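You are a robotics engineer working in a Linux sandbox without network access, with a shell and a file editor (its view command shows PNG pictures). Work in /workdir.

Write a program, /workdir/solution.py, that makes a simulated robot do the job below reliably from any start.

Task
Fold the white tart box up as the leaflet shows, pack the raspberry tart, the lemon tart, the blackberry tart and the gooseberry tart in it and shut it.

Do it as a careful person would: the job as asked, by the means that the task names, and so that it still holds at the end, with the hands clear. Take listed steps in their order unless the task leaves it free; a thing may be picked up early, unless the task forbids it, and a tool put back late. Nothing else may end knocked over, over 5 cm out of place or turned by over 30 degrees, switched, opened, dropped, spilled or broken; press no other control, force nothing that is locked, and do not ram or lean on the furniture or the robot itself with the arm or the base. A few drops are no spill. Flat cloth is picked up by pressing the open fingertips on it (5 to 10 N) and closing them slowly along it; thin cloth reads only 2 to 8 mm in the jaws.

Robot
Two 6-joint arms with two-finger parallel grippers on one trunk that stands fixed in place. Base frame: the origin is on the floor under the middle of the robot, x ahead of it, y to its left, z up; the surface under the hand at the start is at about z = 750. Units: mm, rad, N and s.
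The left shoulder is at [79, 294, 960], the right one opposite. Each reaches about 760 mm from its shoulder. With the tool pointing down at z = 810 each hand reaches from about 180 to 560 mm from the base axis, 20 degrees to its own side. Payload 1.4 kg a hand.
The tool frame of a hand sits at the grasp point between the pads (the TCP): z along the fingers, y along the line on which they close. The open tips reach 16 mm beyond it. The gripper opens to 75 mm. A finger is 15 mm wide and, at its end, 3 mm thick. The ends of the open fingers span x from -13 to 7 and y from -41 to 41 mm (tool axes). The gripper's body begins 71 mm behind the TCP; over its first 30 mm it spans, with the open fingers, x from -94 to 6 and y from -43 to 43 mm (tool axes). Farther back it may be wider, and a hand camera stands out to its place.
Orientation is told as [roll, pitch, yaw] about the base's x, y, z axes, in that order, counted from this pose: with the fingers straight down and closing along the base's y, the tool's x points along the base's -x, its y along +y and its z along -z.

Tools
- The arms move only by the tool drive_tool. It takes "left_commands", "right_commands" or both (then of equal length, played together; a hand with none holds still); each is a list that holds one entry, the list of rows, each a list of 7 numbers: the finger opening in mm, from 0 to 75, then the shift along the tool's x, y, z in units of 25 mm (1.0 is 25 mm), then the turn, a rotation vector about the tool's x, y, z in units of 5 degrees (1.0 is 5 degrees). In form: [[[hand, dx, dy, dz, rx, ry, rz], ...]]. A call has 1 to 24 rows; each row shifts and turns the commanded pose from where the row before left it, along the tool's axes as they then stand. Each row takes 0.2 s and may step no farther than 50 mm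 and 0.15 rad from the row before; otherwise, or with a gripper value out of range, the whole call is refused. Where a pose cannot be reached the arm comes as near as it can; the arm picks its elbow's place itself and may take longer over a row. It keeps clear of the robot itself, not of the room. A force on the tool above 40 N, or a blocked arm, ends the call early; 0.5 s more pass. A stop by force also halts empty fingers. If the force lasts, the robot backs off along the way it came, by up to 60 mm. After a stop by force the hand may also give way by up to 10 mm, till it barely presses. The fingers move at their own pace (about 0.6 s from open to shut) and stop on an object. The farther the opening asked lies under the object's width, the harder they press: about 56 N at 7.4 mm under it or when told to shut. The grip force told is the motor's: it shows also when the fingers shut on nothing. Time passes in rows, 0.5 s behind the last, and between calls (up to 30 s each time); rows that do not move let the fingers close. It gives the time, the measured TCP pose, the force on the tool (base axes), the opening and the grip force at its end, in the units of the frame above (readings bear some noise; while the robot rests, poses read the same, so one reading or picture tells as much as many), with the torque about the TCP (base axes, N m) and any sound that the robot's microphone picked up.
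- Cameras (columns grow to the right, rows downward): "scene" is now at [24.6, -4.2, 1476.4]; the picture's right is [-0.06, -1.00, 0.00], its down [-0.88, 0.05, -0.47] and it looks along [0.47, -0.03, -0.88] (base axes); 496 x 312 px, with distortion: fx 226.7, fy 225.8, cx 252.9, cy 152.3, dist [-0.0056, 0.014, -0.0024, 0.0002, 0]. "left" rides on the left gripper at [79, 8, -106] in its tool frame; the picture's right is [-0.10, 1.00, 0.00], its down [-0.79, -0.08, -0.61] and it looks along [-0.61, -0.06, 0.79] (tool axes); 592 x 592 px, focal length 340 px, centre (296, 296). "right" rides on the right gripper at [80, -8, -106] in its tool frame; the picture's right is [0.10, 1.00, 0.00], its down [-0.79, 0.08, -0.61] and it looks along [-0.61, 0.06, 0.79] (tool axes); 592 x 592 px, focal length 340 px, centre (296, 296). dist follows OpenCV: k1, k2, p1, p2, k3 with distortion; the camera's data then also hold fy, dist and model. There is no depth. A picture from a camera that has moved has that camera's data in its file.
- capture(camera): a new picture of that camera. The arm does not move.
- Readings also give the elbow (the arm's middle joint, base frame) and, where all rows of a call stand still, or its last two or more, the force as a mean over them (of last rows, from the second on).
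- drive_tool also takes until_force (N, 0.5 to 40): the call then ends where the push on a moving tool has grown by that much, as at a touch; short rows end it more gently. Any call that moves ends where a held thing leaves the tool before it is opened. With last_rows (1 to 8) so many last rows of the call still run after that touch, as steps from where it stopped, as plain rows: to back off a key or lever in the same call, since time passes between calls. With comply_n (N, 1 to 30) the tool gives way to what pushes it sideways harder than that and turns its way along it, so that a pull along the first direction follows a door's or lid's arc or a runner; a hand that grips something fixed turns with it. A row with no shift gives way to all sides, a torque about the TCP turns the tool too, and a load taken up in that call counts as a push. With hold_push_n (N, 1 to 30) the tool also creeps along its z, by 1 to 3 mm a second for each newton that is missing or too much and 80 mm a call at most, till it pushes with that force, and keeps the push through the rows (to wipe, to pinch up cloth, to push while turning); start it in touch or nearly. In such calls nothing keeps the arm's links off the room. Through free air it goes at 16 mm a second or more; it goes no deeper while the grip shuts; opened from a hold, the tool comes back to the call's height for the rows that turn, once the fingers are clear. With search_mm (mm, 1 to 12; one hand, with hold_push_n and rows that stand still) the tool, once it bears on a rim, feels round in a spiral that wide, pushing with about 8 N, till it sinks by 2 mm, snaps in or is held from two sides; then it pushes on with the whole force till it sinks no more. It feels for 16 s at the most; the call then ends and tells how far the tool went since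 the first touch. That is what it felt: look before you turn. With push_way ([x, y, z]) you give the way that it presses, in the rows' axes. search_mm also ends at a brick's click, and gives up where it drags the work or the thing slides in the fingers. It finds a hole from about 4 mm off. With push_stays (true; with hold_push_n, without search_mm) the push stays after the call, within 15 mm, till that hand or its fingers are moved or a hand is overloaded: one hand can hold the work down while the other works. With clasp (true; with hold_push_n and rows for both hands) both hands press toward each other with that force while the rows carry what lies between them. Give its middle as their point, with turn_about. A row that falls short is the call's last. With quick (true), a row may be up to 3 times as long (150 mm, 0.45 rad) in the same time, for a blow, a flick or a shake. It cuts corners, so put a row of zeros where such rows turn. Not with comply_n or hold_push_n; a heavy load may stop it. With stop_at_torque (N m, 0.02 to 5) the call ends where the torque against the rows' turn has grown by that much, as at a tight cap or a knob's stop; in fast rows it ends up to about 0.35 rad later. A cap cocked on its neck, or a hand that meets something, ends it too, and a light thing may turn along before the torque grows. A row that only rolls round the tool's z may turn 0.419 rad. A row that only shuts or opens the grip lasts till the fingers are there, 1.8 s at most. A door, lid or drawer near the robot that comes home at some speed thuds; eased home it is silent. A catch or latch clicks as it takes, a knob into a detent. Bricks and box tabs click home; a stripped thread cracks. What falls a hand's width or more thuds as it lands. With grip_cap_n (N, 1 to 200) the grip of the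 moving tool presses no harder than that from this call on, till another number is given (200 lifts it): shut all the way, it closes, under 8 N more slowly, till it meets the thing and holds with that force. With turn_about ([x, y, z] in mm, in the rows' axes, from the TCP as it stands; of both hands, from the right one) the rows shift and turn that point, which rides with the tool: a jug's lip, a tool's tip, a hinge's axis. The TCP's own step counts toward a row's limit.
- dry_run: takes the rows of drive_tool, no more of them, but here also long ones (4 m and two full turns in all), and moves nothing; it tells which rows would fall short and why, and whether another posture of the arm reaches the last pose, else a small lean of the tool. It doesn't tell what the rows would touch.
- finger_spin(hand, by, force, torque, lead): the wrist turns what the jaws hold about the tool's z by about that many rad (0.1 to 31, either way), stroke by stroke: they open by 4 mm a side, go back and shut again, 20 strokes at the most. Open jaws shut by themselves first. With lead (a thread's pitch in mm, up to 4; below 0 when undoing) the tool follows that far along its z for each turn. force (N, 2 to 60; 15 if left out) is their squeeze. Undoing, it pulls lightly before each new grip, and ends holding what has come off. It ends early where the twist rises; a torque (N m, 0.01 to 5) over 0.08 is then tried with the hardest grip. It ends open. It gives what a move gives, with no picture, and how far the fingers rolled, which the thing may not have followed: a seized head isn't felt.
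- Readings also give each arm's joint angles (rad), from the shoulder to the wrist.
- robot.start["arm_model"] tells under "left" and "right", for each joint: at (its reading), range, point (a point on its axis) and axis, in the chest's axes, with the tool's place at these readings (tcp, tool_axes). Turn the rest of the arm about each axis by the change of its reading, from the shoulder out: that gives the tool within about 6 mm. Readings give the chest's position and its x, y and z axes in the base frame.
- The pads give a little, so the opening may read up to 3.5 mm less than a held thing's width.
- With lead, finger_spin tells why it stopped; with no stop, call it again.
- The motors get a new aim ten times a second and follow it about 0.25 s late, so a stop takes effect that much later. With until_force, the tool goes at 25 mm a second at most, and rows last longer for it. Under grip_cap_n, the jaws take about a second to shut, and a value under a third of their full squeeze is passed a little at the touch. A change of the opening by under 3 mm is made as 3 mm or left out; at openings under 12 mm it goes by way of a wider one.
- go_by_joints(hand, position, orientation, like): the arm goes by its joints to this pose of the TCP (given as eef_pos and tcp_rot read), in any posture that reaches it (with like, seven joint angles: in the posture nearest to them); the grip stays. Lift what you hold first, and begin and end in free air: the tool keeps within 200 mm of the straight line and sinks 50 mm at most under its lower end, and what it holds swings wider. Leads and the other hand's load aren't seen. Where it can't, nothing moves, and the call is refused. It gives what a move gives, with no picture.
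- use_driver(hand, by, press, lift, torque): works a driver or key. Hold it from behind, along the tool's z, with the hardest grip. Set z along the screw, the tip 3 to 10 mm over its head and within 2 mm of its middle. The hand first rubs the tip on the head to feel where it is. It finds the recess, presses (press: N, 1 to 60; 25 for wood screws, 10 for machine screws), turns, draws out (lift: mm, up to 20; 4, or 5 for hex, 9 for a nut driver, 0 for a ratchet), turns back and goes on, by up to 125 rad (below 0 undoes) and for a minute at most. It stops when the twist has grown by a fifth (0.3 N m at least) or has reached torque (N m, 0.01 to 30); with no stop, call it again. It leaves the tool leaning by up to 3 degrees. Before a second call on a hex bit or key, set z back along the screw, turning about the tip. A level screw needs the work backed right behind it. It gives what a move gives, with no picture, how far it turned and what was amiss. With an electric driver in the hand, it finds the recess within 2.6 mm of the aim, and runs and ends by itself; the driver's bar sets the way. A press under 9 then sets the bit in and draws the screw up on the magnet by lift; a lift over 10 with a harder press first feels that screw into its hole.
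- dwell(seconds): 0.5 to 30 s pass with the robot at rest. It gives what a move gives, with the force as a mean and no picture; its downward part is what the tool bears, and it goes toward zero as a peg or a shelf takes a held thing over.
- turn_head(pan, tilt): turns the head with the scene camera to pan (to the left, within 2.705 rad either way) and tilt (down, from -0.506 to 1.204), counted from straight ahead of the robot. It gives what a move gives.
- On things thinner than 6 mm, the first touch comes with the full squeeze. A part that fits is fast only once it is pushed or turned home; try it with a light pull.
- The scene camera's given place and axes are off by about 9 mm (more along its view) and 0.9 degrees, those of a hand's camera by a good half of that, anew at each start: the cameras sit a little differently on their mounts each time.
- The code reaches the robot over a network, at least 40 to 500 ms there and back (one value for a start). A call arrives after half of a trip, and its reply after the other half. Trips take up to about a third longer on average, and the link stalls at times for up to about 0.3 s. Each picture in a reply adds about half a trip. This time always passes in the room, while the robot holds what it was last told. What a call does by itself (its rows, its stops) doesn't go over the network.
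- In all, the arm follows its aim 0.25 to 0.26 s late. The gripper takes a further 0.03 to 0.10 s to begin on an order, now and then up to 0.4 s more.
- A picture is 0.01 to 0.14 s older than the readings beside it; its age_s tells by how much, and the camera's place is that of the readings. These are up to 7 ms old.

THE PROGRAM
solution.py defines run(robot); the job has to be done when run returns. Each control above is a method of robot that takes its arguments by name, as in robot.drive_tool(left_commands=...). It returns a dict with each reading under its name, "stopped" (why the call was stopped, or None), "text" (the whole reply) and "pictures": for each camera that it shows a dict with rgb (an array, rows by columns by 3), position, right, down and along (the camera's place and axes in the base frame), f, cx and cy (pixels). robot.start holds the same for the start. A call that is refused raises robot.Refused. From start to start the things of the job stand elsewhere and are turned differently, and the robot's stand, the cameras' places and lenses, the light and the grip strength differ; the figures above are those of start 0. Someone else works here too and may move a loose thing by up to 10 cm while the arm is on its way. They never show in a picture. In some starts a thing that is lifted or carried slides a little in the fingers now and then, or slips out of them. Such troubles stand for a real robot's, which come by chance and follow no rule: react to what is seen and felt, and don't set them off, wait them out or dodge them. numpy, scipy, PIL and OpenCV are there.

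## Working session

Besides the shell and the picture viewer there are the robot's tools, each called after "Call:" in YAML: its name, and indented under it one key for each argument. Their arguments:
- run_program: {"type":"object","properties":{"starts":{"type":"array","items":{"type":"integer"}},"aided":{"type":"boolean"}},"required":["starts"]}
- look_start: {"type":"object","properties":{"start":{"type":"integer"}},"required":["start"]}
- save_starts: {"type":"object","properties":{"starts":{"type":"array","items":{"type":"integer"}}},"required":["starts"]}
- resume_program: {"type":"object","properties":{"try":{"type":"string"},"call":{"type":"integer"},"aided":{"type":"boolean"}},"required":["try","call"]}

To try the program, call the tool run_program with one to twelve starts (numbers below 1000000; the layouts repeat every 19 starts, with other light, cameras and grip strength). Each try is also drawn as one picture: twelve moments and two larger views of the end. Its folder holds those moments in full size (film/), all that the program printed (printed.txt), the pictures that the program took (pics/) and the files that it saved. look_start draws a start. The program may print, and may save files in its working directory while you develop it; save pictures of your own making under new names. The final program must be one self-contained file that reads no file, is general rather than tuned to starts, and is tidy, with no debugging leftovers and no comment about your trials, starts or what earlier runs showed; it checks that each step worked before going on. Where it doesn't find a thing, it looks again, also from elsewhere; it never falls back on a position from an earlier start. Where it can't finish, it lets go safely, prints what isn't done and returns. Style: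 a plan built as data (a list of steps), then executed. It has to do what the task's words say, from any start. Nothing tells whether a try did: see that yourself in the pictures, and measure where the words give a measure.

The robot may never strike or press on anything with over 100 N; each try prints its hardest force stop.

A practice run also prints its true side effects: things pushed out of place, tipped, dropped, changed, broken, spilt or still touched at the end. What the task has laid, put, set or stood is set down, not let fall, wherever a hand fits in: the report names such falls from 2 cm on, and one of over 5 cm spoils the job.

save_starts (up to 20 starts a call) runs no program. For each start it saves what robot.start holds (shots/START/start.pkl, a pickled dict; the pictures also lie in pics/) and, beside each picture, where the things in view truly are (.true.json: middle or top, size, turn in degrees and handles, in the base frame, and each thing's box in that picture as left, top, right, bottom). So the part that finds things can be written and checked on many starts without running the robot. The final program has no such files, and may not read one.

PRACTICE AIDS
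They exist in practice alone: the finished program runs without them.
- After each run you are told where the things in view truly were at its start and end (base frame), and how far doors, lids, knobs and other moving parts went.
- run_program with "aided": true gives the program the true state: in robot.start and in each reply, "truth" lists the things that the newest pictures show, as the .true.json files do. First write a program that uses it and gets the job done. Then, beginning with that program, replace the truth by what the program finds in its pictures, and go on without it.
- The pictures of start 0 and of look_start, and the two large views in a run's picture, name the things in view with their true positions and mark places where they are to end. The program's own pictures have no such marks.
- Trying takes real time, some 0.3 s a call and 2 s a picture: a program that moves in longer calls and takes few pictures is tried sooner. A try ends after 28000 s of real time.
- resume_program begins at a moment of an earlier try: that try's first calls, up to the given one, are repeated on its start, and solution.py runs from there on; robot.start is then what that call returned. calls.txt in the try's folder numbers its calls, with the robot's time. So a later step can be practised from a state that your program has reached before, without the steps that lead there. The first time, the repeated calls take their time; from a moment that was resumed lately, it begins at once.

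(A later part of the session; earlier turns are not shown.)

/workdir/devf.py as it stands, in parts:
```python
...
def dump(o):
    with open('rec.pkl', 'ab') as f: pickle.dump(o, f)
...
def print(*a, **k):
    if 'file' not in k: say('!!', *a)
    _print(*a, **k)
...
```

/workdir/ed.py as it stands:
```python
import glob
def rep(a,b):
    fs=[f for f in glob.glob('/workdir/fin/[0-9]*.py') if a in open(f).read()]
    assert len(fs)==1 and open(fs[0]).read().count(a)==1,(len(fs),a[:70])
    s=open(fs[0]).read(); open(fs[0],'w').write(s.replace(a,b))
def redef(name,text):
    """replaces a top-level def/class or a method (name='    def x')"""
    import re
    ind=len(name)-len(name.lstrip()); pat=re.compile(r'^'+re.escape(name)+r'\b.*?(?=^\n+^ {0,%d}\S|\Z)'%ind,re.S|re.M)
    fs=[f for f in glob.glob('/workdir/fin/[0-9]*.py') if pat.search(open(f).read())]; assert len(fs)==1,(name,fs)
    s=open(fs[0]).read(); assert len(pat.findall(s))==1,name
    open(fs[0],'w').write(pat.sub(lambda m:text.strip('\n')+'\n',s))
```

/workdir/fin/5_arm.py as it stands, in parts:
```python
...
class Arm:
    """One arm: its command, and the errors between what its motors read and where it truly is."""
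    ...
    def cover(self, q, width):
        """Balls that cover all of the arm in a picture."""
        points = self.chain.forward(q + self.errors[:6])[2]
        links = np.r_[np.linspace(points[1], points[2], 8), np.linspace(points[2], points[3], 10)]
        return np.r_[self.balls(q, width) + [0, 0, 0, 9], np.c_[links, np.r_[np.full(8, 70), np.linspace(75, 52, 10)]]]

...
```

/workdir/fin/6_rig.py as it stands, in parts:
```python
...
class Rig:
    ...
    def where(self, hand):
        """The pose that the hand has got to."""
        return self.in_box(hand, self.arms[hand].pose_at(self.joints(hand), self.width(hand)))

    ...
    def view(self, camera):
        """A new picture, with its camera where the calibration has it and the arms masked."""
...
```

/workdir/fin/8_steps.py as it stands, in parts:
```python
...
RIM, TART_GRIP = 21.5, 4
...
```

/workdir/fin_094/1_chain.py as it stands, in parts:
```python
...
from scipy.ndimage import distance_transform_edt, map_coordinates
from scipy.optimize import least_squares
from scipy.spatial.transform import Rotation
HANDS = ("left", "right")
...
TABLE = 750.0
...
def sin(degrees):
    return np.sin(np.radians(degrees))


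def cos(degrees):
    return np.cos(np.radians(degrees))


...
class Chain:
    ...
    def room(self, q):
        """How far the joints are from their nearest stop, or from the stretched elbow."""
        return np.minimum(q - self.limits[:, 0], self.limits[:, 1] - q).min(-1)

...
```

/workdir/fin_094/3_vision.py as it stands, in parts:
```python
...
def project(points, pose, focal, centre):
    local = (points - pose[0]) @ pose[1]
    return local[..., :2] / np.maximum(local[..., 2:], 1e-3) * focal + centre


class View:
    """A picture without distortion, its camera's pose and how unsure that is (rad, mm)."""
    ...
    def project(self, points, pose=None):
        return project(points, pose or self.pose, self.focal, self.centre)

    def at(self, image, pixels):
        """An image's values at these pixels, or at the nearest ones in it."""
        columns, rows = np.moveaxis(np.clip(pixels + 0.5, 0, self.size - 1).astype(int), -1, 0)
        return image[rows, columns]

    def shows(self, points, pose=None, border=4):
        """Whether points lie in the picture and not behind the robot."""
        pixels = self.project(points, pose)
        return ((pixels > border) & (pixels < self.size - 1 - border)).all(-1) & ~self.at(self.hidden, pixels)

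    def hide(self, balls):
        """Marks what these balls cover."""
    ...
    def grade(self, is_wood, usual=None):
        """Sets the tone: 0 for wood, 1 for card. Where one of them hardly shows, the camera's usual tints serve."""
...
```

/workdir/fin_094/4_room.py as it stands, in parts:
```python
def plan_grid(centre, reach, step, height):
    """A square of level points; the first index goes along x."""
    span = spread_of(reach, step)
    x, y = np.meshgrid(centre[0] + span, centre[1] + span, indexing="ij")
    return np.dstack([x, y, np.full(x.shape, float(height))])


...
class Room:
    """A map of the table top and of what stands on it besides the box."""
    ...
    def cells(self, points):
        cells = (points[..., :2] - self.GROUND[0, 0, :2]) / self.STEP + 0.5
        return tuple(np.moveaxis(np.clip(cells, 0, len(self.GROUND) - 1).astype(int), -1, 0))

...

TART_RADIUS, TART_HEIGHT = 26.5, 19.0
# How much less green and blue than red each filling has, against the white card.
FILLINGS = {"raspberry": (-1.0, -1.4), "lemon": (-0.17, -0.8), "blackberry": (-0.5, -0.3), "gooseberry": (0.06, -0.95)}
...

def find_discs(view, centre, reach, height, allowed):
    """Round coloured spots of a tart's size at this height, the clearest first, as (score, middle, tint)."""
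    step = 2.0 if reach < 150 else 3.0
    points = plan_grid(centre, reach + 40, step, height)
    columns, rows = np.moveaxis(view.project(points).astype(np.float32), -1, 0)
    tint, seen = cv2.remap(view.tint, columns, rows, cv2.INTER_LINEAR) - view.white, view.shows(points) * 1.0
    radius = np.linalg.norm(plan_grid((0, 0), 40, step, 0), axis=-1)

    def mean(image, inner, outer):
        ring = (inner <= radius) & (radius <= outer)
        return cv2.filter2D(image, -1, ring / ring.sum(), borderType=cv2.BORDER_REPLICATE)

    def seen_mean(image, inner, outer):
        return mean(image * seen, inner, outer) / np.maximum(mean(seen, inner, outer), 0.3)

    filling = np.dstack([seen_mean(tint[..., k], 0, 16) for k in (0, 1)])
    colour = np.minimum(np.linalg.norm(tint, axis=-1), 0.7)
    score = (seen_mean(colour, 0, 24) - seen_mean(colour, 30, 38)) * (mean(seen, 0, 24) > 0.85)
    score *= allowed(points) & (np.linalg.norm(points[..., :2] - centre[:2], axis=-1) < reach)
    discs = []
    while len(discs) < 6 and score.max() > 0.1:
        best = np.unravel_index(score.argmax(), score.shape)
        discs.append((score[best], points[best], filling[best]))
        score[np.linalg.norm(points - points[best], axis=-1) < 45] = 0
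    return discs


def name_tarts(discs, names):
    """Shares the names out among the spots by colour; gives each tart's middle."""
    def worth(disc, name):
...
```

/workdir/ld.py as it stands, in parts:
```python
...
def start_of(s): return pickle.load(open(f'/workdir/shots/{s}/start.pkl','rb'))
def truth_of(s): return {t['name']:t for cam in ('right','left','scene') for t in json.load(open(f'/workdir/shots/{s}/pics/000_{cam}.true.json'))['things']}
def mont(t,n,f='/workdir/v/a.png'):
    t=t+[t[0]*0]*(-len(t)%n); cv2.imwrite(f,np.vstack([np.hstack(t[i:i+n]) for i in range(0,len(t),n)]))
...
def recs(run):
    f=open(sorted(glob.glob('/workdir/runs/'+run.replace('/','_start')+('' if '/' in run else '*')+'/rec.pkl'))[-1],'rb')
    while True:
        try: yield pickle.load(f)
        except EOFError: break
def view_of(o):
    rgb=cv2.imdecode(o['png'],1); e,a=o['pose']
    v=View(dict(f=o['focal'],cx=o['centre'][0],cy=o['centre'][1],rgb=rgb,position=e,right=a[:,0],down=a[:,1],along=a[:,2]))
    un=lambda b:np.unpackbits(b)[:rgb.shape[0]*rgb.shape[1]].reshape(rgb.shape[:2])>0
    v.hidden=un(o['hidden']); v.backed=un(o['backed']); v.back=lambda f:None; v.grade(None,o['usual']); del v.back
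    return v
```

```bash
cd /workdir && ls shots | wc -l && ls shots | tr '\n' ' ' && ls shots/3 shots/3/pics && cat ld.py && sed -n 1,75p fin/3_vision.py
```

```text
19
0 1 10 11 12 13 14 15 16 17 18 2 3 4 5 6 7 8 9 shots/3:
pics
start.pkl

shots/3/pics:
000_left.json
000_left.png
000_left.true.json
000_right.json
000_right.png
000_right.true.json
000_scene.json
000_scene.png
000_scene.true.json
import glob,pickle,json,time,sys
for f in sorted(glob.glob('/workdir/fin/[0-9]*.py')): exec(compile(open(f).read(),f,'exec'))
np.set_printoptions(linewidth=200,suppress=True,precision=1)
def start_of(s): return pickle.load(open(f'/workdir/shots/{s}/start.pkl','rb'))
def truth_of(s): return {t['name']:t for cam in ('right','left','scene') for t in json.load(open(f'/workdir/shots/{s}/pics/000_{cam}.true.json'))['things']}
def mont(t,n,f='/workdir/v/a.png'):
    t=t+[t[0]*0]*(-len(t)%n); cv2.imwrite(f,np.vstack([np.hstack(t[i:i+n]) for i in range(0,len(t),n)]))
def rig_of(run,step):
    import zlib,io,builtins
    g=globals(); g['_CLS']={k:v for k,v in g.items() if isinstance(v,type)}; builtins.DEVG=g
    class U(pickle.Unpickler):
        def persistent_load(s,pid): return None
    return U(io.BytesIO(zlib.decompress(open(sorted(glob.glob('/workdir/runs/'+run.replace('/','_start')+('' if '/' in run else '*')+f'/ck_{step:02d}_*.pkl'))[-1],'rb').read()))).load()[0]
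def recs(run):
    f=open(sorted(glob.glob('/workdir/runs/'+run.replace('/','_start')+('' if '/' in run else '*')+'/rec.pkl'))[-1],'rb')
    while True:
        try: yield pickle.load(f)
        except EOFError: break
def view_of(o):
    rgb=cv2.imdecode(o['png'],1); e,a=o['pose']
    v=View(dict(f=o['focal'],cx=o['centre'][0],cy=o['centre'][1],rgb=rgb,position=e,right=a[:,0],down=a[:,1],along=a[:,2]))
    un=lambda b:np.unpackbits(b)[:rgb.shape[0]*rgb.shape[1]].reshape(rgb.shape[:2])>0
    v.hidden=un(o['hidden']); v.backed=un(o['backed']); v.back=lambda f:None; v.grade(None,o['usual']); del v.back
    return v
# ---------------------------------------------------------------- seeing


def project(points, pose, focal, centre):
    local = (points - pose[0]) @ pose[1]
    return local[..., :2] / np.maximum(local[..., 2:], 1e-3) * focal + centre


class View:
    """A picture without distortion, its camera's pose and how unsure that is (rad, mm)."""

    def __init__(self, picture):
        self.focal = float(picture["f"])
        self.centre = np.array([picture["cx"], picture["cy"]], float)
        self.rgb = np.ascontiguousarray(picture["rgb"])
        if "dist" in picture:
            lens = np.array([[self.focal, 0, self.centre[0]], [0, picture["fy"], self.centre[1]], [0, 0, 1]])
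            plain = np.array([[self.focal, 0, self.centre[0]], [0, self.focal, self.centre[1]], [0, 0, 1]])
            self.rgb = cv2.undistort(self.rgb, lens, np.array(picture["dist"], float), None, plain)
        axes = np.array([picture["right"], picture["down"], picture["along"]]).T
        self.pose, self.spread = (np.array(picture["position"], float), orthonormal(axes)), np.repeat([0.02, 5.0], 3)
        self.size = np.array(self.rgb.shape[1::-1])
        light = np.log(cv2.GaussianBlur(self.rgb.astype(np.float32), (0, 0), 0.7) + 10)
        # Green and blue against red: these tell the card from the wood also in shadows.
        self.tint = light[..., 1:] - light[..., :1]
        bright = light.max(2)
        self.dark = cv2.dilate((bright < np.percentile(bright, 75) - 1.0).astype(np.uint8), np.ones((3, 3), np.uint8)) > 0
        self.hidden, self.backed = np.zeros(self.rgb.shape[:2], bool), np.ones(self.rgb.shape[:2], bool)
        self.tone, self.wood, self.white = None, np.array([-0.22, -0.6]), np.array([-0.08, -0.2])

    def project(self, points, pose=None):
        return project(points, pose or self.pose, self.focal, self.centre)

    def at(self, image, pixels):
        """An image's values at these pixels, or at the nearest ones in it."""
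        columns, rows = np.moveaxis(np.clip(pixels + 0.5, 0, self.size - 1).astype(int), -1, 0)
        return image[rows, columns]

    def shows(self, points, pose=None, border=4):
        """Whether points lie in the picture and not behind the robot."""
        pixels = self.project(points, pose)
        return ((pixels > border) & (pixels < self.size - 1 - border)).all(-1) & ~self.at(self.hidden, pixels)

    def hide(self, balls):
        """Marks what these balls cover."""
        mask, depths = self.hidden.astype(np.uint8), (balls[:, :3] - self.pose[0]) @ self.pose[1][:, 2]
        for pixel, depth, radius in zip(self.project(balls[:, :3]), depths, balls[:, 3]):
            if depth > radius + 5:
                stretch = np.hypot(1, np.linalg.norm(pixel - self.centre) / self.focal)
                if stretch < 3:
                    size = int(self.focal * radius * stretch / np.sqrt(depth ** 2 - radius ** 2)) + 1
                    cv2.circle(mask, (int(pixel[0]), int(pixel[1])), size, 1, -1)
        self.hidden = mask > 0

    def back(self, is_wood):
        """Finds the pixels with bare table behind them."""
        pixels = np.stack(np.meshgrid(*(np.arange(3.5, count, 8) for count in self.size)), -1)
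        rays = np.dstack([(pixels - self.centre) / self.focal, np.ones(pixels.shape[:2])]) @ self.pose[1].T
        wood = is_wood(self.pose[0] + rays * (TABLE - self.pose[0][2]) / np.minimum(rays[..., 2:], -1e-3))
        self.backed = cv2.resize(wood.astype(np.uint8), tuple(self.size), interpolation=cv2.INTER_NEAREST) > 0

    def grade(self, is_wood, usual=None):
        """Sets the tone: 0 for wood, 1 for card. Where one of them hardly shows, the camera's usual tints serve."""
        self.back(is_wood)
        tints = self.tint[self.backed & ~self.hidden & ~self.dark & (self.tint[..., 1] > -1.1)]
        if len(tints) > 500:
            level = np.percentile(tints[:, 1], [8, 97]).mean()
            self.wood, self.white = (np.median(tints[side * (tints[:, 1] - level) >= 0], 0) for side in (-1, 1))
        if usual is not None and (len(tints) <= 500 or np.abs([self.wood, self.white] - usual).max() > 0.12):
            self.wood, self.white = usual
        self.tone = (self.tint[..., 1] - self.wood[1]) / max(self.white[1] - self.wood[1], 0.15)

    def bright_part(self, box, shape, pose=None):
        """The pixels that are sure to look like card."""
        shaded = shape.shaded(box.local((pose or self.pose)[0]))
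```

```bash
cd /workdir && cat > tt2.py <<'E'
exec(open('ld.py').read())
import os
def samples():
    for s in range(19):
        st=start_of(s); T={k.split()[0]:np.array(t['centre']) for k,t in truth_of(s).items() if k.split()[0] in FILLINGS}
        for cam in ('scene','left'):
            v=View(st['pictures'][cam]); v.grade(before_robot if cam=='scene' else (lambda p:(abs(p[...,0]-440)<200)&(abs(p[...,1])<500)))
            if cam!='scene': v.hidden[450:]=True
            yield f's{s}',cam,v,T
    for run in ('087','091','095/14','095/9','095/3','095/0'):
        k=0
        for o in recs(run):
            if o['control']=='view':
                T={k_:np.array(t['centre']) for k_,t in o['T'].items() if k_ in FILLINGS}; v=None
                if o['camera']=='scene' or o['step']>=13:
                    k+=1
                    if k%2 or o['camera']!='scene': yield f"{run}#{o['n']}",o['camera'],view_of(o),T
if __name__=='__main__':
    out=[]
    for tag,cam,v,T in samples():
        for k,c in T.items():
            c=np.r_[c[:2],TABLE+21]
            if not v.shows(c+np.array([[25,0,0],[-25,0,0],[0,25,0],[0,-25,0]])).all(): continue
            D=find_discs(v,c,32,TABLE+21,lambda p:True)
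            if D:
                pts=D[0][1]+plan_grid((0,0),12,2,0).reshape(-1,3); t=v.at(v.tint,v.project(pts))-v.white
                out.append((k,cam=='scene',tag,*np.clip(t,-1.1,9).mean(0),D[0][0],*(v.wood-v.white)))
    pickle.dump(out,open('tints.pkl','wb'))
    im=np.full((500,500,3),255,np.uint8); col=dict(raspberry=(0,0,255),lemon=(0,190,230),blackberry=(90,0,60),gooseberry=(0,160,0))
    P=lambda g,b:(int(400+g*330),int(80-b*330))
    for k,sc,tag,g,b,s,wg,wb in out:
        cv2.circle(im,P(g,b),3,col[k],1 if sc else -1); cv2.circle(im,P(wg,wb),1,(120,120,120),-1)
    for g in (0,-.5,-1): cv2.line(im,P(g,.2),P(g,-1.2),(200,200,200)); cv2.line(im,P(.2,g),P(-1.2,g),(200,200,200))
    cv2.imwrite('v/a.png',im); print(len(out))
E
python3 tt2.py
```

```text
361
```

View /workdir/v/a.png

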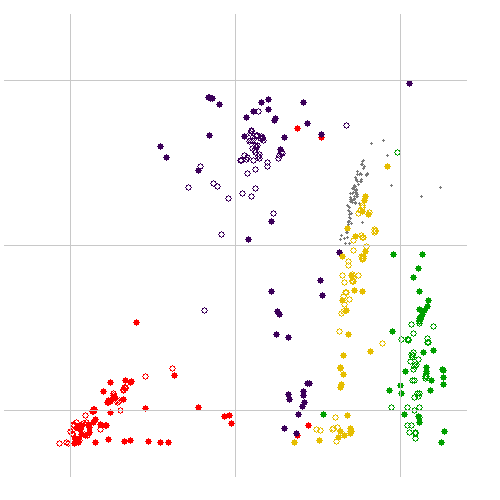

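```bash
cd /workdir && cat > tt3.py <<'E'
from tt2 import *
tiles=[]
for tag,cam,v,T in samples():
    if cam=='scene': continue
    for k,c in T.items():
        c=np.r_[c[:2],TABLE+21]
        if k not in('blackberry','raspberry') or not v.shows(c+np.array([[25,0,0],[-25,0,0],[0,25,0],[0,-25,0]])).all(): continue
        D=find_discs(v,c,32,TABLE+21,lambda p:True)
        if D:
            pts=D[0][1]+plan_grid((0,0),12,2,0).reshape(-1,3); t=np.clip(v.at(v.tint,v.project(pts))-v.white,-1.1,9).mean(0)
            if (k[0]=='b' and t[1]<-.6) or (k[0]=='r' and t[0]>-.6):
                im=v.rgb[...,::-1].copy(); a=np.linspace(0,6.3,30); ring=v.project(D[0][1]+26*np.c_[np.cos(a),np.sin(a),0*a])
                cv2.polylines(im,[ring.astype(np.int32)],True,(255,0,0),2); cv2.putText(im,tag+k[0],(5,50),0,1.6,(0,0,255),3); tiles.append(cv2.resize(im,(200,200),interpolation=cv2.INTER_AREA))
print(len(tiles)); mont(tiles[::2][:12],6)
E
python3 tt3.py
```

```text
25
```

View /workdir/v/a.png

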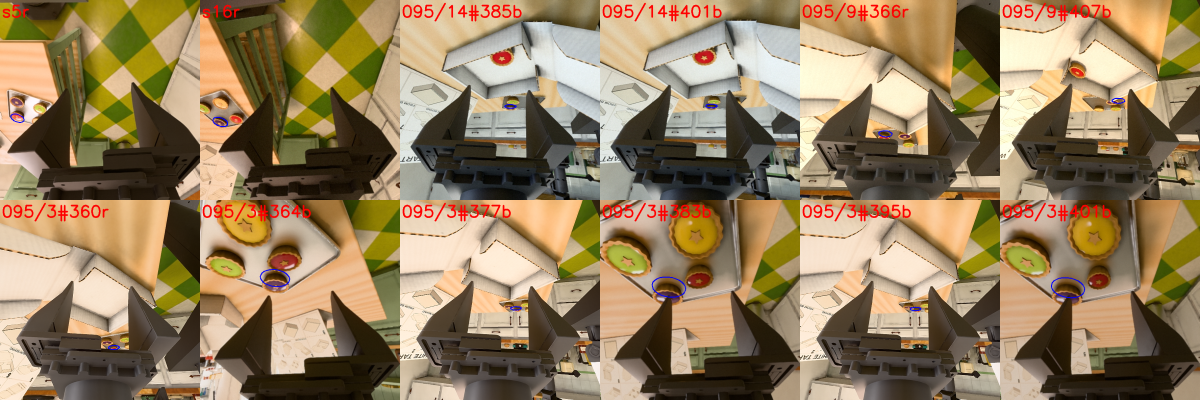

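```bash
cd /workdir && cp -r fin fin_102 && python3 - <<'E'
from ed import *
s=open('fin/4_room.py').read()
i=s.index('TART_RADIUS, TART_HEIGHT')
s=s[:i]+'''TART_RADIUS, RIM = 26.5, 21.5
# Each filling's green and blue against red, counted from the white card's, and how far the light may change them.
FILLINGS = {"raspberry": ((-0.9, -1.0), (0.17, 0.15)), "lemon": ((-0.16, -0.8), (0.055, 0.3)),
            "blackberry": ((-0.45, -0.28), (0.14, 0.16)), "gooseberry": ((0.06, -0.85), (0.055, 0.25))}
Disc = namedtuple("Disc", "contrast middle tint")


def find_discs(view, centre, reach, height):
    """Round spots of a tart's size at this height that differ in colour from their surroundings."""
    step = 2.0 if reach < 150 else 3.0
    points = plan_grid(centre, reach + 40, step, height)
    columns, rows = np.moveaxis(view.project(points).astype(np.float32), -1, 0)
    tint = np.maximum(cv2.remap(view.tint, columns, rows, cv2.INTER_LINEAR) - view.white, -1.1)
    seen, radius = view.shows(points)[..., None] * np.ones(2), np.linalg.norm(plan_grid((0, 0), 40, step, 0), axis=-1)

    def mean(image, inner, outer):
        ring = (inner <= radius) & (radius <= outer)
        return cv2.filter2D(image, -1, ring / ring.sum(), borderType=cv2.BORDER_REPLICATE)

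    def colour(inner, outer):
        return mean(tint * seen, inner, outer) / np.maximum(mean(seen, inner, outer), 0.3)

    filling, whole = colour(0, 15), colour(0, 24)
    contrast = np.linalg.norm(whole - colour(30, 38), axis=-1) * (np.linalg.norm(whole, axis=-1) > 0.25)
    contrast *= (mean(seen, 0, 24)[..., 0] > 0.85) & (np.linalg.norm(points[..., :2] - centre[:2], axis=-1) < reach)
    discs = []
    while len(discs) < 12 and contrast.max() > 0.12:
        best = np.unravel_index(contrast.argmax(), contrast.shape)
        discs.append(Disc(contrast[best], points[best], filling[best]))
        contrast[np.linalg.norm(points - points[best], axis=-1) < 45] = 0
    return discs


def likeness(disc, name):
    """How much a spot looks like this tart; above zero it may be it."""
    tint, spread = FILLINGS[name]
    return min(disc.contrast, 0.45) - 0.07 * np.linalg.norm((disc.tint - tint) / spread)


def name_tarts(discs, last):
    """Shares the tarts' names out among the spots by their colour and by where they were last; gives their middles."""
    worths = np.zeros((len(FILLINGS), len(discs) + len(FILLINGS)))
    for (i, name), (k, disc) in product(enumerate(FILLINGS), enumerate(discs)):
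        worths[i, k] = likeness(disc, name) - min(np.linalg.norm((disc.middle - last[name])[:2]) / 1500, 0.2)
    return {name: discs[k].middle for name, k in zip(FILLINGS, linear_sum_assignment(-worths)[1]) if k < len(discs)}
'''
open('fin/4_room.py','w').write(s)
E
sed -n 1,30p fin/1_chain.py; cat > tt4.py <<'E'
from tt2 import *
bad=0
for tag,cam,v,T in samples():
    if cam!='scene' or len(T)<4: continue
    D=find_discs(v,np.array([420,0]),450,TABLE+RIM)
    good=[(max(0,*(likeness(d,n) for n in FILLINGS)),d.middle) for d in D]
    sheet=max((m for _,m in good),key=lambda m:sum(s for s,o in good if np.linalg.norm(o-m)<135))
    N=name_tarts(D,dict.fromkeys(FILLINGS,sheet))
    E={k:(N[k]-T[k])[:2] if k in N else np.array([99,99]) for k in FILLINGS}; m=np.median(list(E.values()),0)
    L=[likeness([d for d in D if d.middle is N[k]][0],k) if k in N else -1 for k in FILLINGS]
    others=[(max(likeness(d,n) for n in FILLINGS),np.round(d.middle[:2]).astype(int).tolist()) for d in D if not any(d.middle is p for p in N.values())]
    dev=max(np.linalg.norm(e-m) for e in E.values())
    if tag[0]=='s' or dev>6 or min(L)<.2: print(tag,m.round(),f'dev{dev:.0f}',' '.join(f'{l:.2f}' for l in L),'other %.2f %s'%max(others,default=(0,0)))
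E
sed -i 's/^from scipy.optimize import least_squares/from scipy.optimize import least_squares, linear_sum_assignment/' fin/1_chain.py; python3 tt4.py
```

```text
"""Folds the tart box as its leaflet shows, packs the four tarts in it and shuts the lid. Units: mm, N, s."""
import re
from collections import namedtuple
from contextlib import suppress
from copy import copy
from itertools import permutations, product

import cv2
import numpy as np
from scipy.ndimage import distance_transform_edt, map_coordinates
from scipy.optimize import least_squares
from scipy.spatial.transform import Rotation

HANDS = ("left", "right")
OTHER = {"left": "right", "right": "left"}
TABLE = 750.0
CARD = 3.0
DOWN = np.diag([-1.0, 1.0, -1.0])
TIP = np.array([1.0, 0.0, 16.0])
CAMERA = np.array([79.0, 0.0, -122.0])
EX, EY, EZ = np.eye(3)


class Trouble(Exception):
    """Something has not gone as it should."""


# ---------------------------------------------------------------- poses and kinematics


s0 [ 1. -0.] dev2 0.38 0.40 0.41 0.41 other 0.24 [222, 309]
s1 [20. 13.] dev3 0.39 0.42 0.34 0.41 other 0.22 [288, 288]
s2 [ -6. -10.] dev7 0.41 0.42 0.21 0.38 other 0.24 [717, -144]
s3 [6. 2.] dev212 0.40 0.37 0.20 0.40 other 0.35 [234, -369]
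s4 [-10. -10.] dev119 0.38 0.37 0.26 0.38 other 0.27 [429, 243]
s5 [ 6. -2.] dev175 0.38 0.18 0.29 0.41 other 0.33 [183, -186]
s6 [ 3. -4.] dev1 0.42 0.37 0.39 0.42 other 0.35 [219, -144]
s7 [-14. -12.] dev5 0.44 0.37 0.37 0.39 other 0.25 [363, 120]
s8 [0. 4.] dev114 0.37 0.33 0.23 0.34 other 0.30 [441, 234]
s9 [-5.  4.] dev2 0.38 0.42 0.33 0.41 other 0.33 [204, 234]
s10 [18.  5.] dev722 0.40 0.42 0.37 0.27 other 0.28 [279, 369]
s11 [6. 8.] dev2 0.39 0.41 0.34 0.42 other 0.32 [507, -369]
s12 [-23. -12.] dev5 0.44 0.34 0.30 0.38 other 0.28 [471, 333]
s13 [12.  6.] dev4 0.37 0.37 0.34 0.38 other 0.27 [402, 240]
s14 [-14. -16.] dev213 0.44 0.38 0.23 0.42 other 0.26 [291, 234]
s15 [-6.  2.] dev198 0.41 0.34 0.34 0.38 other 0.32 [357, 21]
s16 [-5. -0.] dev5 0.39 0.41 0.34 0.39 other 0.26 [414, -222]
s17 [8. 0.] dev423 0.38 0.42 0.22 0.39 other 0.40 [276, -381]
s18 [ 2. 56.] dev112 0.40 0.39 0.21 0.34 other 0.37 [627, 243]
091#366 [ 2. -2.] dev209 0.44 0.34 0.22 0.43 other 0.30 [471, 246]
091#386 [13. 50.] dev188 0.41 0.32 0.20 0.30 other 0.29 [711, 246]
095/14#4 [-14. -14.] dev206 0.44 0.37 0.22 0.41 other 0.27 [456, 234]
095/14#33 [-16. -14.] dev205 0.44 0.37 0.23 0.40 other 0.27 [456, 234]
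095/14#126 [ 5. -6.] dev207 0.43 0.37 0.23 0.41 other 0.27 [477, 243]
095/14#379 [ 3. -6.] dev198 0.42 0.25 0.25 0.42 other 0.33 [717, 240]
095/14#383 [-60.  70.] dev126 0.42 0.33 0.20 0.31 other 0.42 [426, 60]
095/14#387 [-60.  70.] dev126 0.42 0.33 0.21 0.32 other 0.42 [426, 60]
095/14#391 [-60.  70.] dev126 0.42 0.32 0.21 0.32 other 0.42 [426, 60]
095/14#395 [-60.  70.] dev126 0.42 0.31 0.18 0.32 other 0.42 [426, 60]
095/14#399 [-60.  70.] dev126 0.41 0.33 0.21 0.32 other 0.42 [426, 60]
095/14#403 [-60.  70.] dev126 0.42 0.32 0.21 0.31 other 0.42 [426, 60]
095/14#407 [-60.  70.] dev126 0.42 0.32 0.20 0.31 other 0.42 [426, 60]
095/9#342 [-4. 16.] dev192 0.40 0.39 0.21 0.41 other 0.36 [261, -201]
095/9#410 [-2. 14.] dev10 0.42 0.39 0.34 0.41 other 0.33 [207, 237]
095/3#334 [  0. -10.] dev205 0.41 0.27 0.24 0.39 other 0.32 [213, -33]
095/0#301 [-4. -6.] dev257 0.42 0.24 0.35 0.44 other 0.21 [375, 405]
```

```bash
cd /workdir && python3 - <<'E'
from ed import *
redef('def find_discs','''def find_discs(view, centre, reach, height, allowed):
    """Round coloured spots of a tart's size at this height, on something grey or white or on the bare table."""
    step = 2.0 if reach < 150 else 3.0
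    points = plan_grid(centre, reach + 40, step, height)
    columns, rows = np.moveaxis(view.project(points).astype(np.float32), -1, 0)
    tint = np.maximum(cv2.remap(view.tint, columns, rows, cv2.INTER_LINEAR) - view.white, -1.1)
    seen, radius = view.shows(points) * 1.0, np.linalg.norm(plan_grid((0, 0), 40, step, 0), axis=-1)

    def mean(image, inner, outer):
        ring = (inner <= radius) & (radius <= outer)
        return cv2.filter2D(image, -1, ring / ring.sum(), borderType=cv2.BORDER_REPLICATE)

    def seen_mean(image, inner, outer):
        return mean(image * seen, inner, outer) / np.maximum(mean(seen, inner, outer), 0.3)

    filling = np.dstack([seen_mean(tint[..., k], 0, 15) for k in (0, 1)])
    colour = np.minimum(np.linalg.norm(tint, axis=-1), 0.7)
    strange = np.minimum(np.linalg.norm((tint - view.wood + view.white) * [2, 1], axis=-1), 0.5) * (colour > 0.25)
    on_grey, on_wood = (seen_mean(image, 0, 24) - seen_mean(image, 30, 38) for image in (colour, strange))
    contrast = np.where(seen_mean(colour, 30, 38) > 0.8 * np.linalg.norm(view.wood - view.white), 0.7 * on_wood, 0)
    contrast = np.maximum(contrast, on_grey) * (mean(seen, 0, 24) > 0.85) * allowed(points)
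    contrast *= np.linalg.norm(points[..., :2] - centre[:2], axis=-1) < reach
    discs = []
    while len(discs) < 10 and contrast.max() > 0.1:
        best = np.unravel_index(contrast.argmax(), contrast.shape)
        discs.append(Disc(contrast[best], points[best], filling[best]))
        contrast[np.linalg.norm(points - points[best], axis=-1) < 45] = 0
    return discs
''')
rep("min(disc.contrast, 0.45) - 0.07 * np.linalg.norm","min(disc.contrast, 0.35) - 0.05 * np.linalg.norm")
E
sed -i 's/            if cam!=.scene.: v.hidden\[450:\]=True/&\n            b=truth_of(s)["white tart box"]; v.bs=(Frame(*b["centre"][:2],b["yaw"]%360-180),Shape({}))/; s/yield f"{run}#{o\[.n.\]}",o\[.camera.\],view_of(o),T/v=view_of(o); v.bs=(Frame(*o["box"]),Shape(o["angles"])); yield f"{run}#{o[chr(110)]}",o["camera"],v,T/' tt2.py
python3 - <<'E'
s=open('/workdir/tt4.py').read()
s=s.replace("    D=find_discs(v,np.array([420,0]),450,TABLE+RIM)","    if tag.endswith('#4'): continue\n    room=Room(v,*v.bs); D=find_discs(v,np.array([420,0]),450,TABLE+RIM,lambda p:room.depth[room.cells(p)]>15)")
open('/workdir/tt4.py','w').write(s)
E
python3 tt4.py
```

```text
s0 [ 2. -0.] dev3 0.30 0.31 0.33 0.32 other 0.19 [735, -192]
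s1 [18. 13.] dev3 0.32 0.33 0.32 0.32 other 0.19 [228, -120]
s2 [ -4. -10.] dev6 0.33 0.33 0.12 0.30 other 0.23 [714, -144]
s3 [6. 2.] dev6 0.32 0.29 0.25 0.26 other 0.27 [786, 66]
s4 [-12. -12.] dev13 0.25 0.28 0.19 0.30 other 0.25 [771, -3]
s5 [ 4. -4.] dev12 0.32 0.21 0.26 0.32 other 0.25 [543, -177]
s6 [ 3. -4.] dev3 0.33 0.30 0.32 0.33 other 0.18 [510, -354]
s7 [-16. -12.] dev6 0.32 0.29 0.33 0.31 other 0.28 [189, -75]
s8 [0. 3.] dev6 0.24 0.22 0.22 0.18 other 0.20 [312, -123]
s9 [-6.  4.] dev1 0.32 0.33 0.28 0.32 other 0.21 [684, -198]
s10 [20.  6.] dev122 0.31 0.33 0.34 -1.00 other 0.15 [495, 363]
s11 [8. 8.] dev5 0.31 0.33 0.30 0.33 other 0.12 [426, 180]
s12 [-23. -12.] dev5 0.34 0.31 0.26 0.30 other 0.19 [477, -30]
s13 [11.  6.] dev2 0.29 0.29 0.28 0.30 other 0.18 [777, 45]
s14 [-14. -17.] dev215 -1.00 0.30 0.09 0.33 other 0.18 [690, -255]
s15 [  25. -224.] dev379 -1.00 0.18 0.17 0.25 other 0.13 [288, -309]
s16 [-6. -0.] dev4 0.31 0.32 0.29 0.31 other 0.23 [327, -192]
s17 [8. 0.] dev8 0.30 0.33 0.21 0.22 other 0.28 [522, -165]
s18 [ 156. -146.] dev262 -1.00 0.24 0.10 -1.00 other 0.17 [195, 0]
091#386 [ 4. -6.] dev18 0.32 0.20 0.32 0.24 other 0.18 [309, 36]
095/9#410 [-4. 14.] dev11 0.33 0.31 0.32 0.33 other 0.15 [693, -180]
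```

```bash
cd /workdir && cat > tt5.py <<'E'
from tt2 import *
tiles=[]
for tag,cam,v,T in samples():
    if cam!='scene' or tag not in sys.argv[1:]: continue
    room=Room(v,*v.bs); D=find_discs(v,np.array([420,0]),450,TABLE+RIM,lambda p:room.depth[room.cells(p)]>15)
    im=v.rgb[...,::-1].copy(); a=np.linspace(0,6.3,30)
    for d in D:
        n=max(FILLINGS,key=lambda n:likeness(d,n)); ring=v.project(d.middle+26*np.c_[np.cos(a),np.sin(a),0*a]).astype(np.int32)
        if likeness(d,n)>.05: cv2.polylines(im,[ring],True,(255,0,0),1); cv2.putText(im,f"{n[0]}{likeness(d,n)*100:.0f}",tuple(int(x) for x in ring[0]),0,.35,(0,0,0),1)
    tiles.append(im[40:290,60:460])
    if len(tiles)==len(sys.argv)-1: break
mont(tiles,3)
E
python3 tt5.py s3 s7 s10 s14 s15 s18
```

```text
(no output)
```

View /workdir/v/a.png

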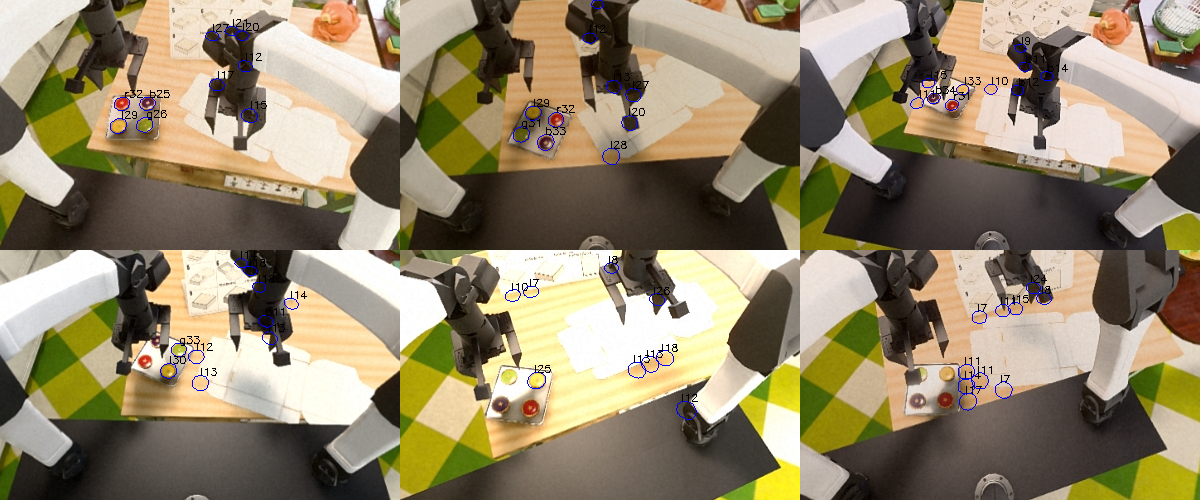

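```bash
cd /workdir && python3 - <<'E'
from ed import *
rep('''    colour = np.minimum(np.linalg.norm(tint, axis=-1), 0.7)
    strange = np.minimum(np.linalg.norm((tint - view.wood + view.white) * [2, 1], axis=-1), 0.5) * (colour > 0.25)
    on_grey, on_wood = (seen_mean(image, 0, 24) - seen_mean(image, 30, 38) for image in (colour, strange))
    contrast = np.where(seen_mean(colour, 30, 38) > 0.8 * np.linalg.norm(view.wood - view.white), 0.7 * on_wood, 0)
    contrast = np.maximum(contrast, on_grey) * (mean(seen, 0, 24) > 0.85) * allowed(points)
    contrast *= np.linalg.norm(points[..., :2] - centre[:2], axis=-1) < reach
''','''    wood, colour = view.wood - view.white, np.minimum(np.linalg.norm(tint, axis=-1), 0.7)
    strange = np.minimum(np.linalg.norm((tint - wood) * [2, 1], axis=-1), 0.5) * (colour > 0.25)
    on_grey, on_wood = (seen_mean(image, 0, 24) - seen_mean(image, 30, 38) for image in (colour, strange))
    contrast = np.maximum(on_grey, 0.7 * on_wood * (seen_mean(colour, 30, 38) > 0.8 * np.linalg.norm(wood)))
    contrast *= (mean(seen, 0, 24) > 0.85) & (seen_mean(strange, 0, 20) > 0.4 * np.linalg.norm(wood))
    contrast *= np.linalg.norm(points[..., :2] - centre[:2], axis=-1) < reach
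''')
rep("def find_discs(view, centre, reach, height, allowed):","def find_discs(view, centre, reach, height):")
s=open('tt4.py').read()
s=s.replace("room=Room(v,*v.bs); D=find_discs(v,np.array([420,0]),450,TABLE+RIM,lambda p:room.depth[room.cells(p)]>15)","room=Room(v,*v.bs); D=[d for d in find_discs(v,np.array([420,0]),450,TABLE+RIM) if room.depth[room.cells(d.middle)]>-20]")
open('tt4.py','w').write(s)
s=open('tt2.py').read()
s=s.replace("v=View(st['pictures'][cam]); v.grade","v=View(st['pictures'][cam])\n            for h in HANDS*(cam=='scene'): a=Arm(st,h); v.hide(a.cover(a.q,75)-[0,0,0,12])\n            v.grade")
open('tt2.py','w').write(s)
E
python3 tt4.py
```

```text
s0 [ 0. -0.] dev4 0.30 0.31 0.32 0.33 other 0.15 [294, -87]
s1 [18. 13.] dev3 0.33 0.33 0.32 0.33 other 0.10 [687, 258]
s2 [ -4. -11.] dev7 0.33 0.33 0.13 0.30 other 0.12 [192, -45]
s3 [6. 2.] dev6 0.32 0.30 0.26 0.28 other 0.30 [786, 66]
s4 [-12. -12.] dev13 0.27 0.31 0.21 0.31 other 0.17 [444, 117]
s5 [ 4. -4.] dev12 0.32 0.20 0.26 0.32 other 0.21 [249, -225]
s6 [ 3. -4.] dev3 0.33 0.30 0.32 0.33 other 0.30 [252, -372]
s7 [-16. -12.] dev6 0.32 0.29 0.33 0.31 other 0.28 [186, -75]
s8 [0. 3.] dev6 0.24 0.23 0.23 0.18 other 0.17 [756, 30]
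s9 [-5.  4.] dev2 0.30 0.33 0.28 0.32 other 0.14 [474, 282]
s10 [20.  6.] dev122 0.31 0.33 0.33 -1.00 other 0.00 0
s11 [8. 8.] dev5 0.31 0.33 0.30 0.33 other 0.10 [447, 210]
s12 [-23. -12.] dev5 0.34 0.31 0.26 0.30 other 0.15 [177, -54]
s13 [11.  5.] dev2 0.30 0.30 0.29 0.31 other 0.21 [780, 48]
s14 [43. 42.] dev81 -1.00 0.30 -1.00 0.33 other 0.21 [189, -123]
s15 [-8.  2.] dev4 0.31 0.25 0.31 0.30 other 0.20 [489, -423]
s16 [-6. -0.] dev4 0.31 0.33 0.29 0.30 other 0.21 [453, -156]
s17 [8. 0.] dev8 0.30 0.33 0.22 0.23 other 0.30 [297, -93]
s18 [-10.  -4.] dev151 0.32 0.31 0.10 -1.00 other 0.15 [465, -252]
091#386 [ 4. -6.] dev18 0.32 0.20 0.32 0.24 other 0.24 [207, -120]
095/9#410 [-4. 14.] dev11 0.33 0.31 0.32 0.33 other 0.11 [246, -369]
095/0#32 [ 2. -0.] dev157 0.33 0.12 0.32 0.34 other 0.13 [195, -54]
095/0#237 [-4. -6.] dev157 0.33 0.12 0.31 0.34 other 0.14 [432, -18]
095/0#301 [-4. -6.] dev160 0.33 0.12 0.31 0.34 other 0.14 [186, -57]
```

```bash
cd /workdir && cat > tt6.py <<'E'
from tt2 import *
np.set_printoptions(precision=2)
R=[]
for tag,cam,v,T in samples():
    if cam!='scene' or len(T)<4: continue
    D=find_discs(v,np.r_[T['raspberry'][:2]],35,TABLE+RIM)
    if not D: continue
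    c=T['lemon']+D[0].middle-T['raspberry']; c[2]=TABLE+RIM
    pts=c+plan_grid((0,0),14,2,0).reshape(-1,3); t=np.maximum(v.at(v.tint,v.project(pts))-v.white,-1.1); w=v.wood-v.white
    R.append((np.minimum(np.linalg.norm((t-w)*[2,1],axis=-1),.5).mean()/np.linalg.norm(w),tag,t.mean(0),w))
for r in sorted(R,key=lambda r:r[0])[:14]: print('%.2f'%r[0],*r[1:])
E
python3 tt6.py
```

```text
0.34 095/0#301 [-0.12 -0.41] [-0.14 -0.32]
0.35 095/0#32 [-0.13 -0.42] [-0.14 -0.33]
0.36 095/0#237 [-0.12 -0.41] [-0.14 -0.32]
0.41 s5 [-0.14 -0.5 ] [-0.15 -0.35]
0.53 095/0#4 [-0.14 -0.44] [-0.13 -0.29]
0.54 s6 [-0.14 -0.52] [-0.14 -0.34]
0.67 087#433 [-0.11 -0.55] [-0.14 -0.36]
0.68 087#337 [-0.11 -0.55] [-0.14 -0.36]
0.70 095/14#126 [-0.11 -0.54] [-0.13 -0.35]
0.70 095/3#410 [-0.11 -0.45] [-0.11 -0.27]
0.70 095/14#33 [-0.11 -0.55] [-0.13 -0.35]
0.72 095/3#379 [-0.11 -0.46] [-0.11 -0.27]
0.72 087#57 [-0.12 -0.56] [-0.13 -0.35]
0.72 095/14#4 [-0.12 -0.55] [-0.13 -0.35]
```

```bash
cd /workdir && python3 - <<'E'
from ed import *
rep('''    contrast *= (mean(seen, 0, 24) > 0.85) & (seen_mean(strange, 0, 20) > 0.4 * np.linalg.norm(wood))
    contrast *= np.linalg.norm(points[..., :2] - centre[:2], axis=-1) < reach
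''','''    contrast *= (mean(seen, 0, 24) > 0.85) & (np.linalg.norm(points[..., :2] - centre[:2], axis=-1) < reach)
''')
rep("min(np.linalg.norm((disc.middle - last[name])[:2]) / 1500, 0.2)","np.interp(np.linalg.norm((disc.middle - last[name])[:2]), (65, 130), (0, 0.13))")
rep("while len(discs) < 10 and","while len(discs) < 16 and")
E
python3 tt4.py | awk '{print}' | grep -v 'dev[0-9] '
```

```text
s4 [-12. -12.] dev13 0.27 0.31 0.21 0.31 other 0.17 [444, 117]
s5 [ 4. -4.] dev12 0.32 0.20 0.26 0.32 other 0.21 [249, -225]
s10 [20.  6.] dev122 0.31 0.33 0.33 -1.00 other 0.15 [249, -228]
s14 [-14. -16.] dev161 -1.00 0.30 0.08 0.33 other 0.21 [189, -123]
s18 [-10.  -4.] dev153 0.32 0.31 0.10 0.15 other 0.15 [465, -252]
091#386 [ 4. -6.] dev18 0.32 0.20 0.32 0.24 other 0.24 [207, -120]
095/9#410 [-4. 14.] dev11 0.33 0.31 0.32 0.33 other 0.15 [693, -180]
```

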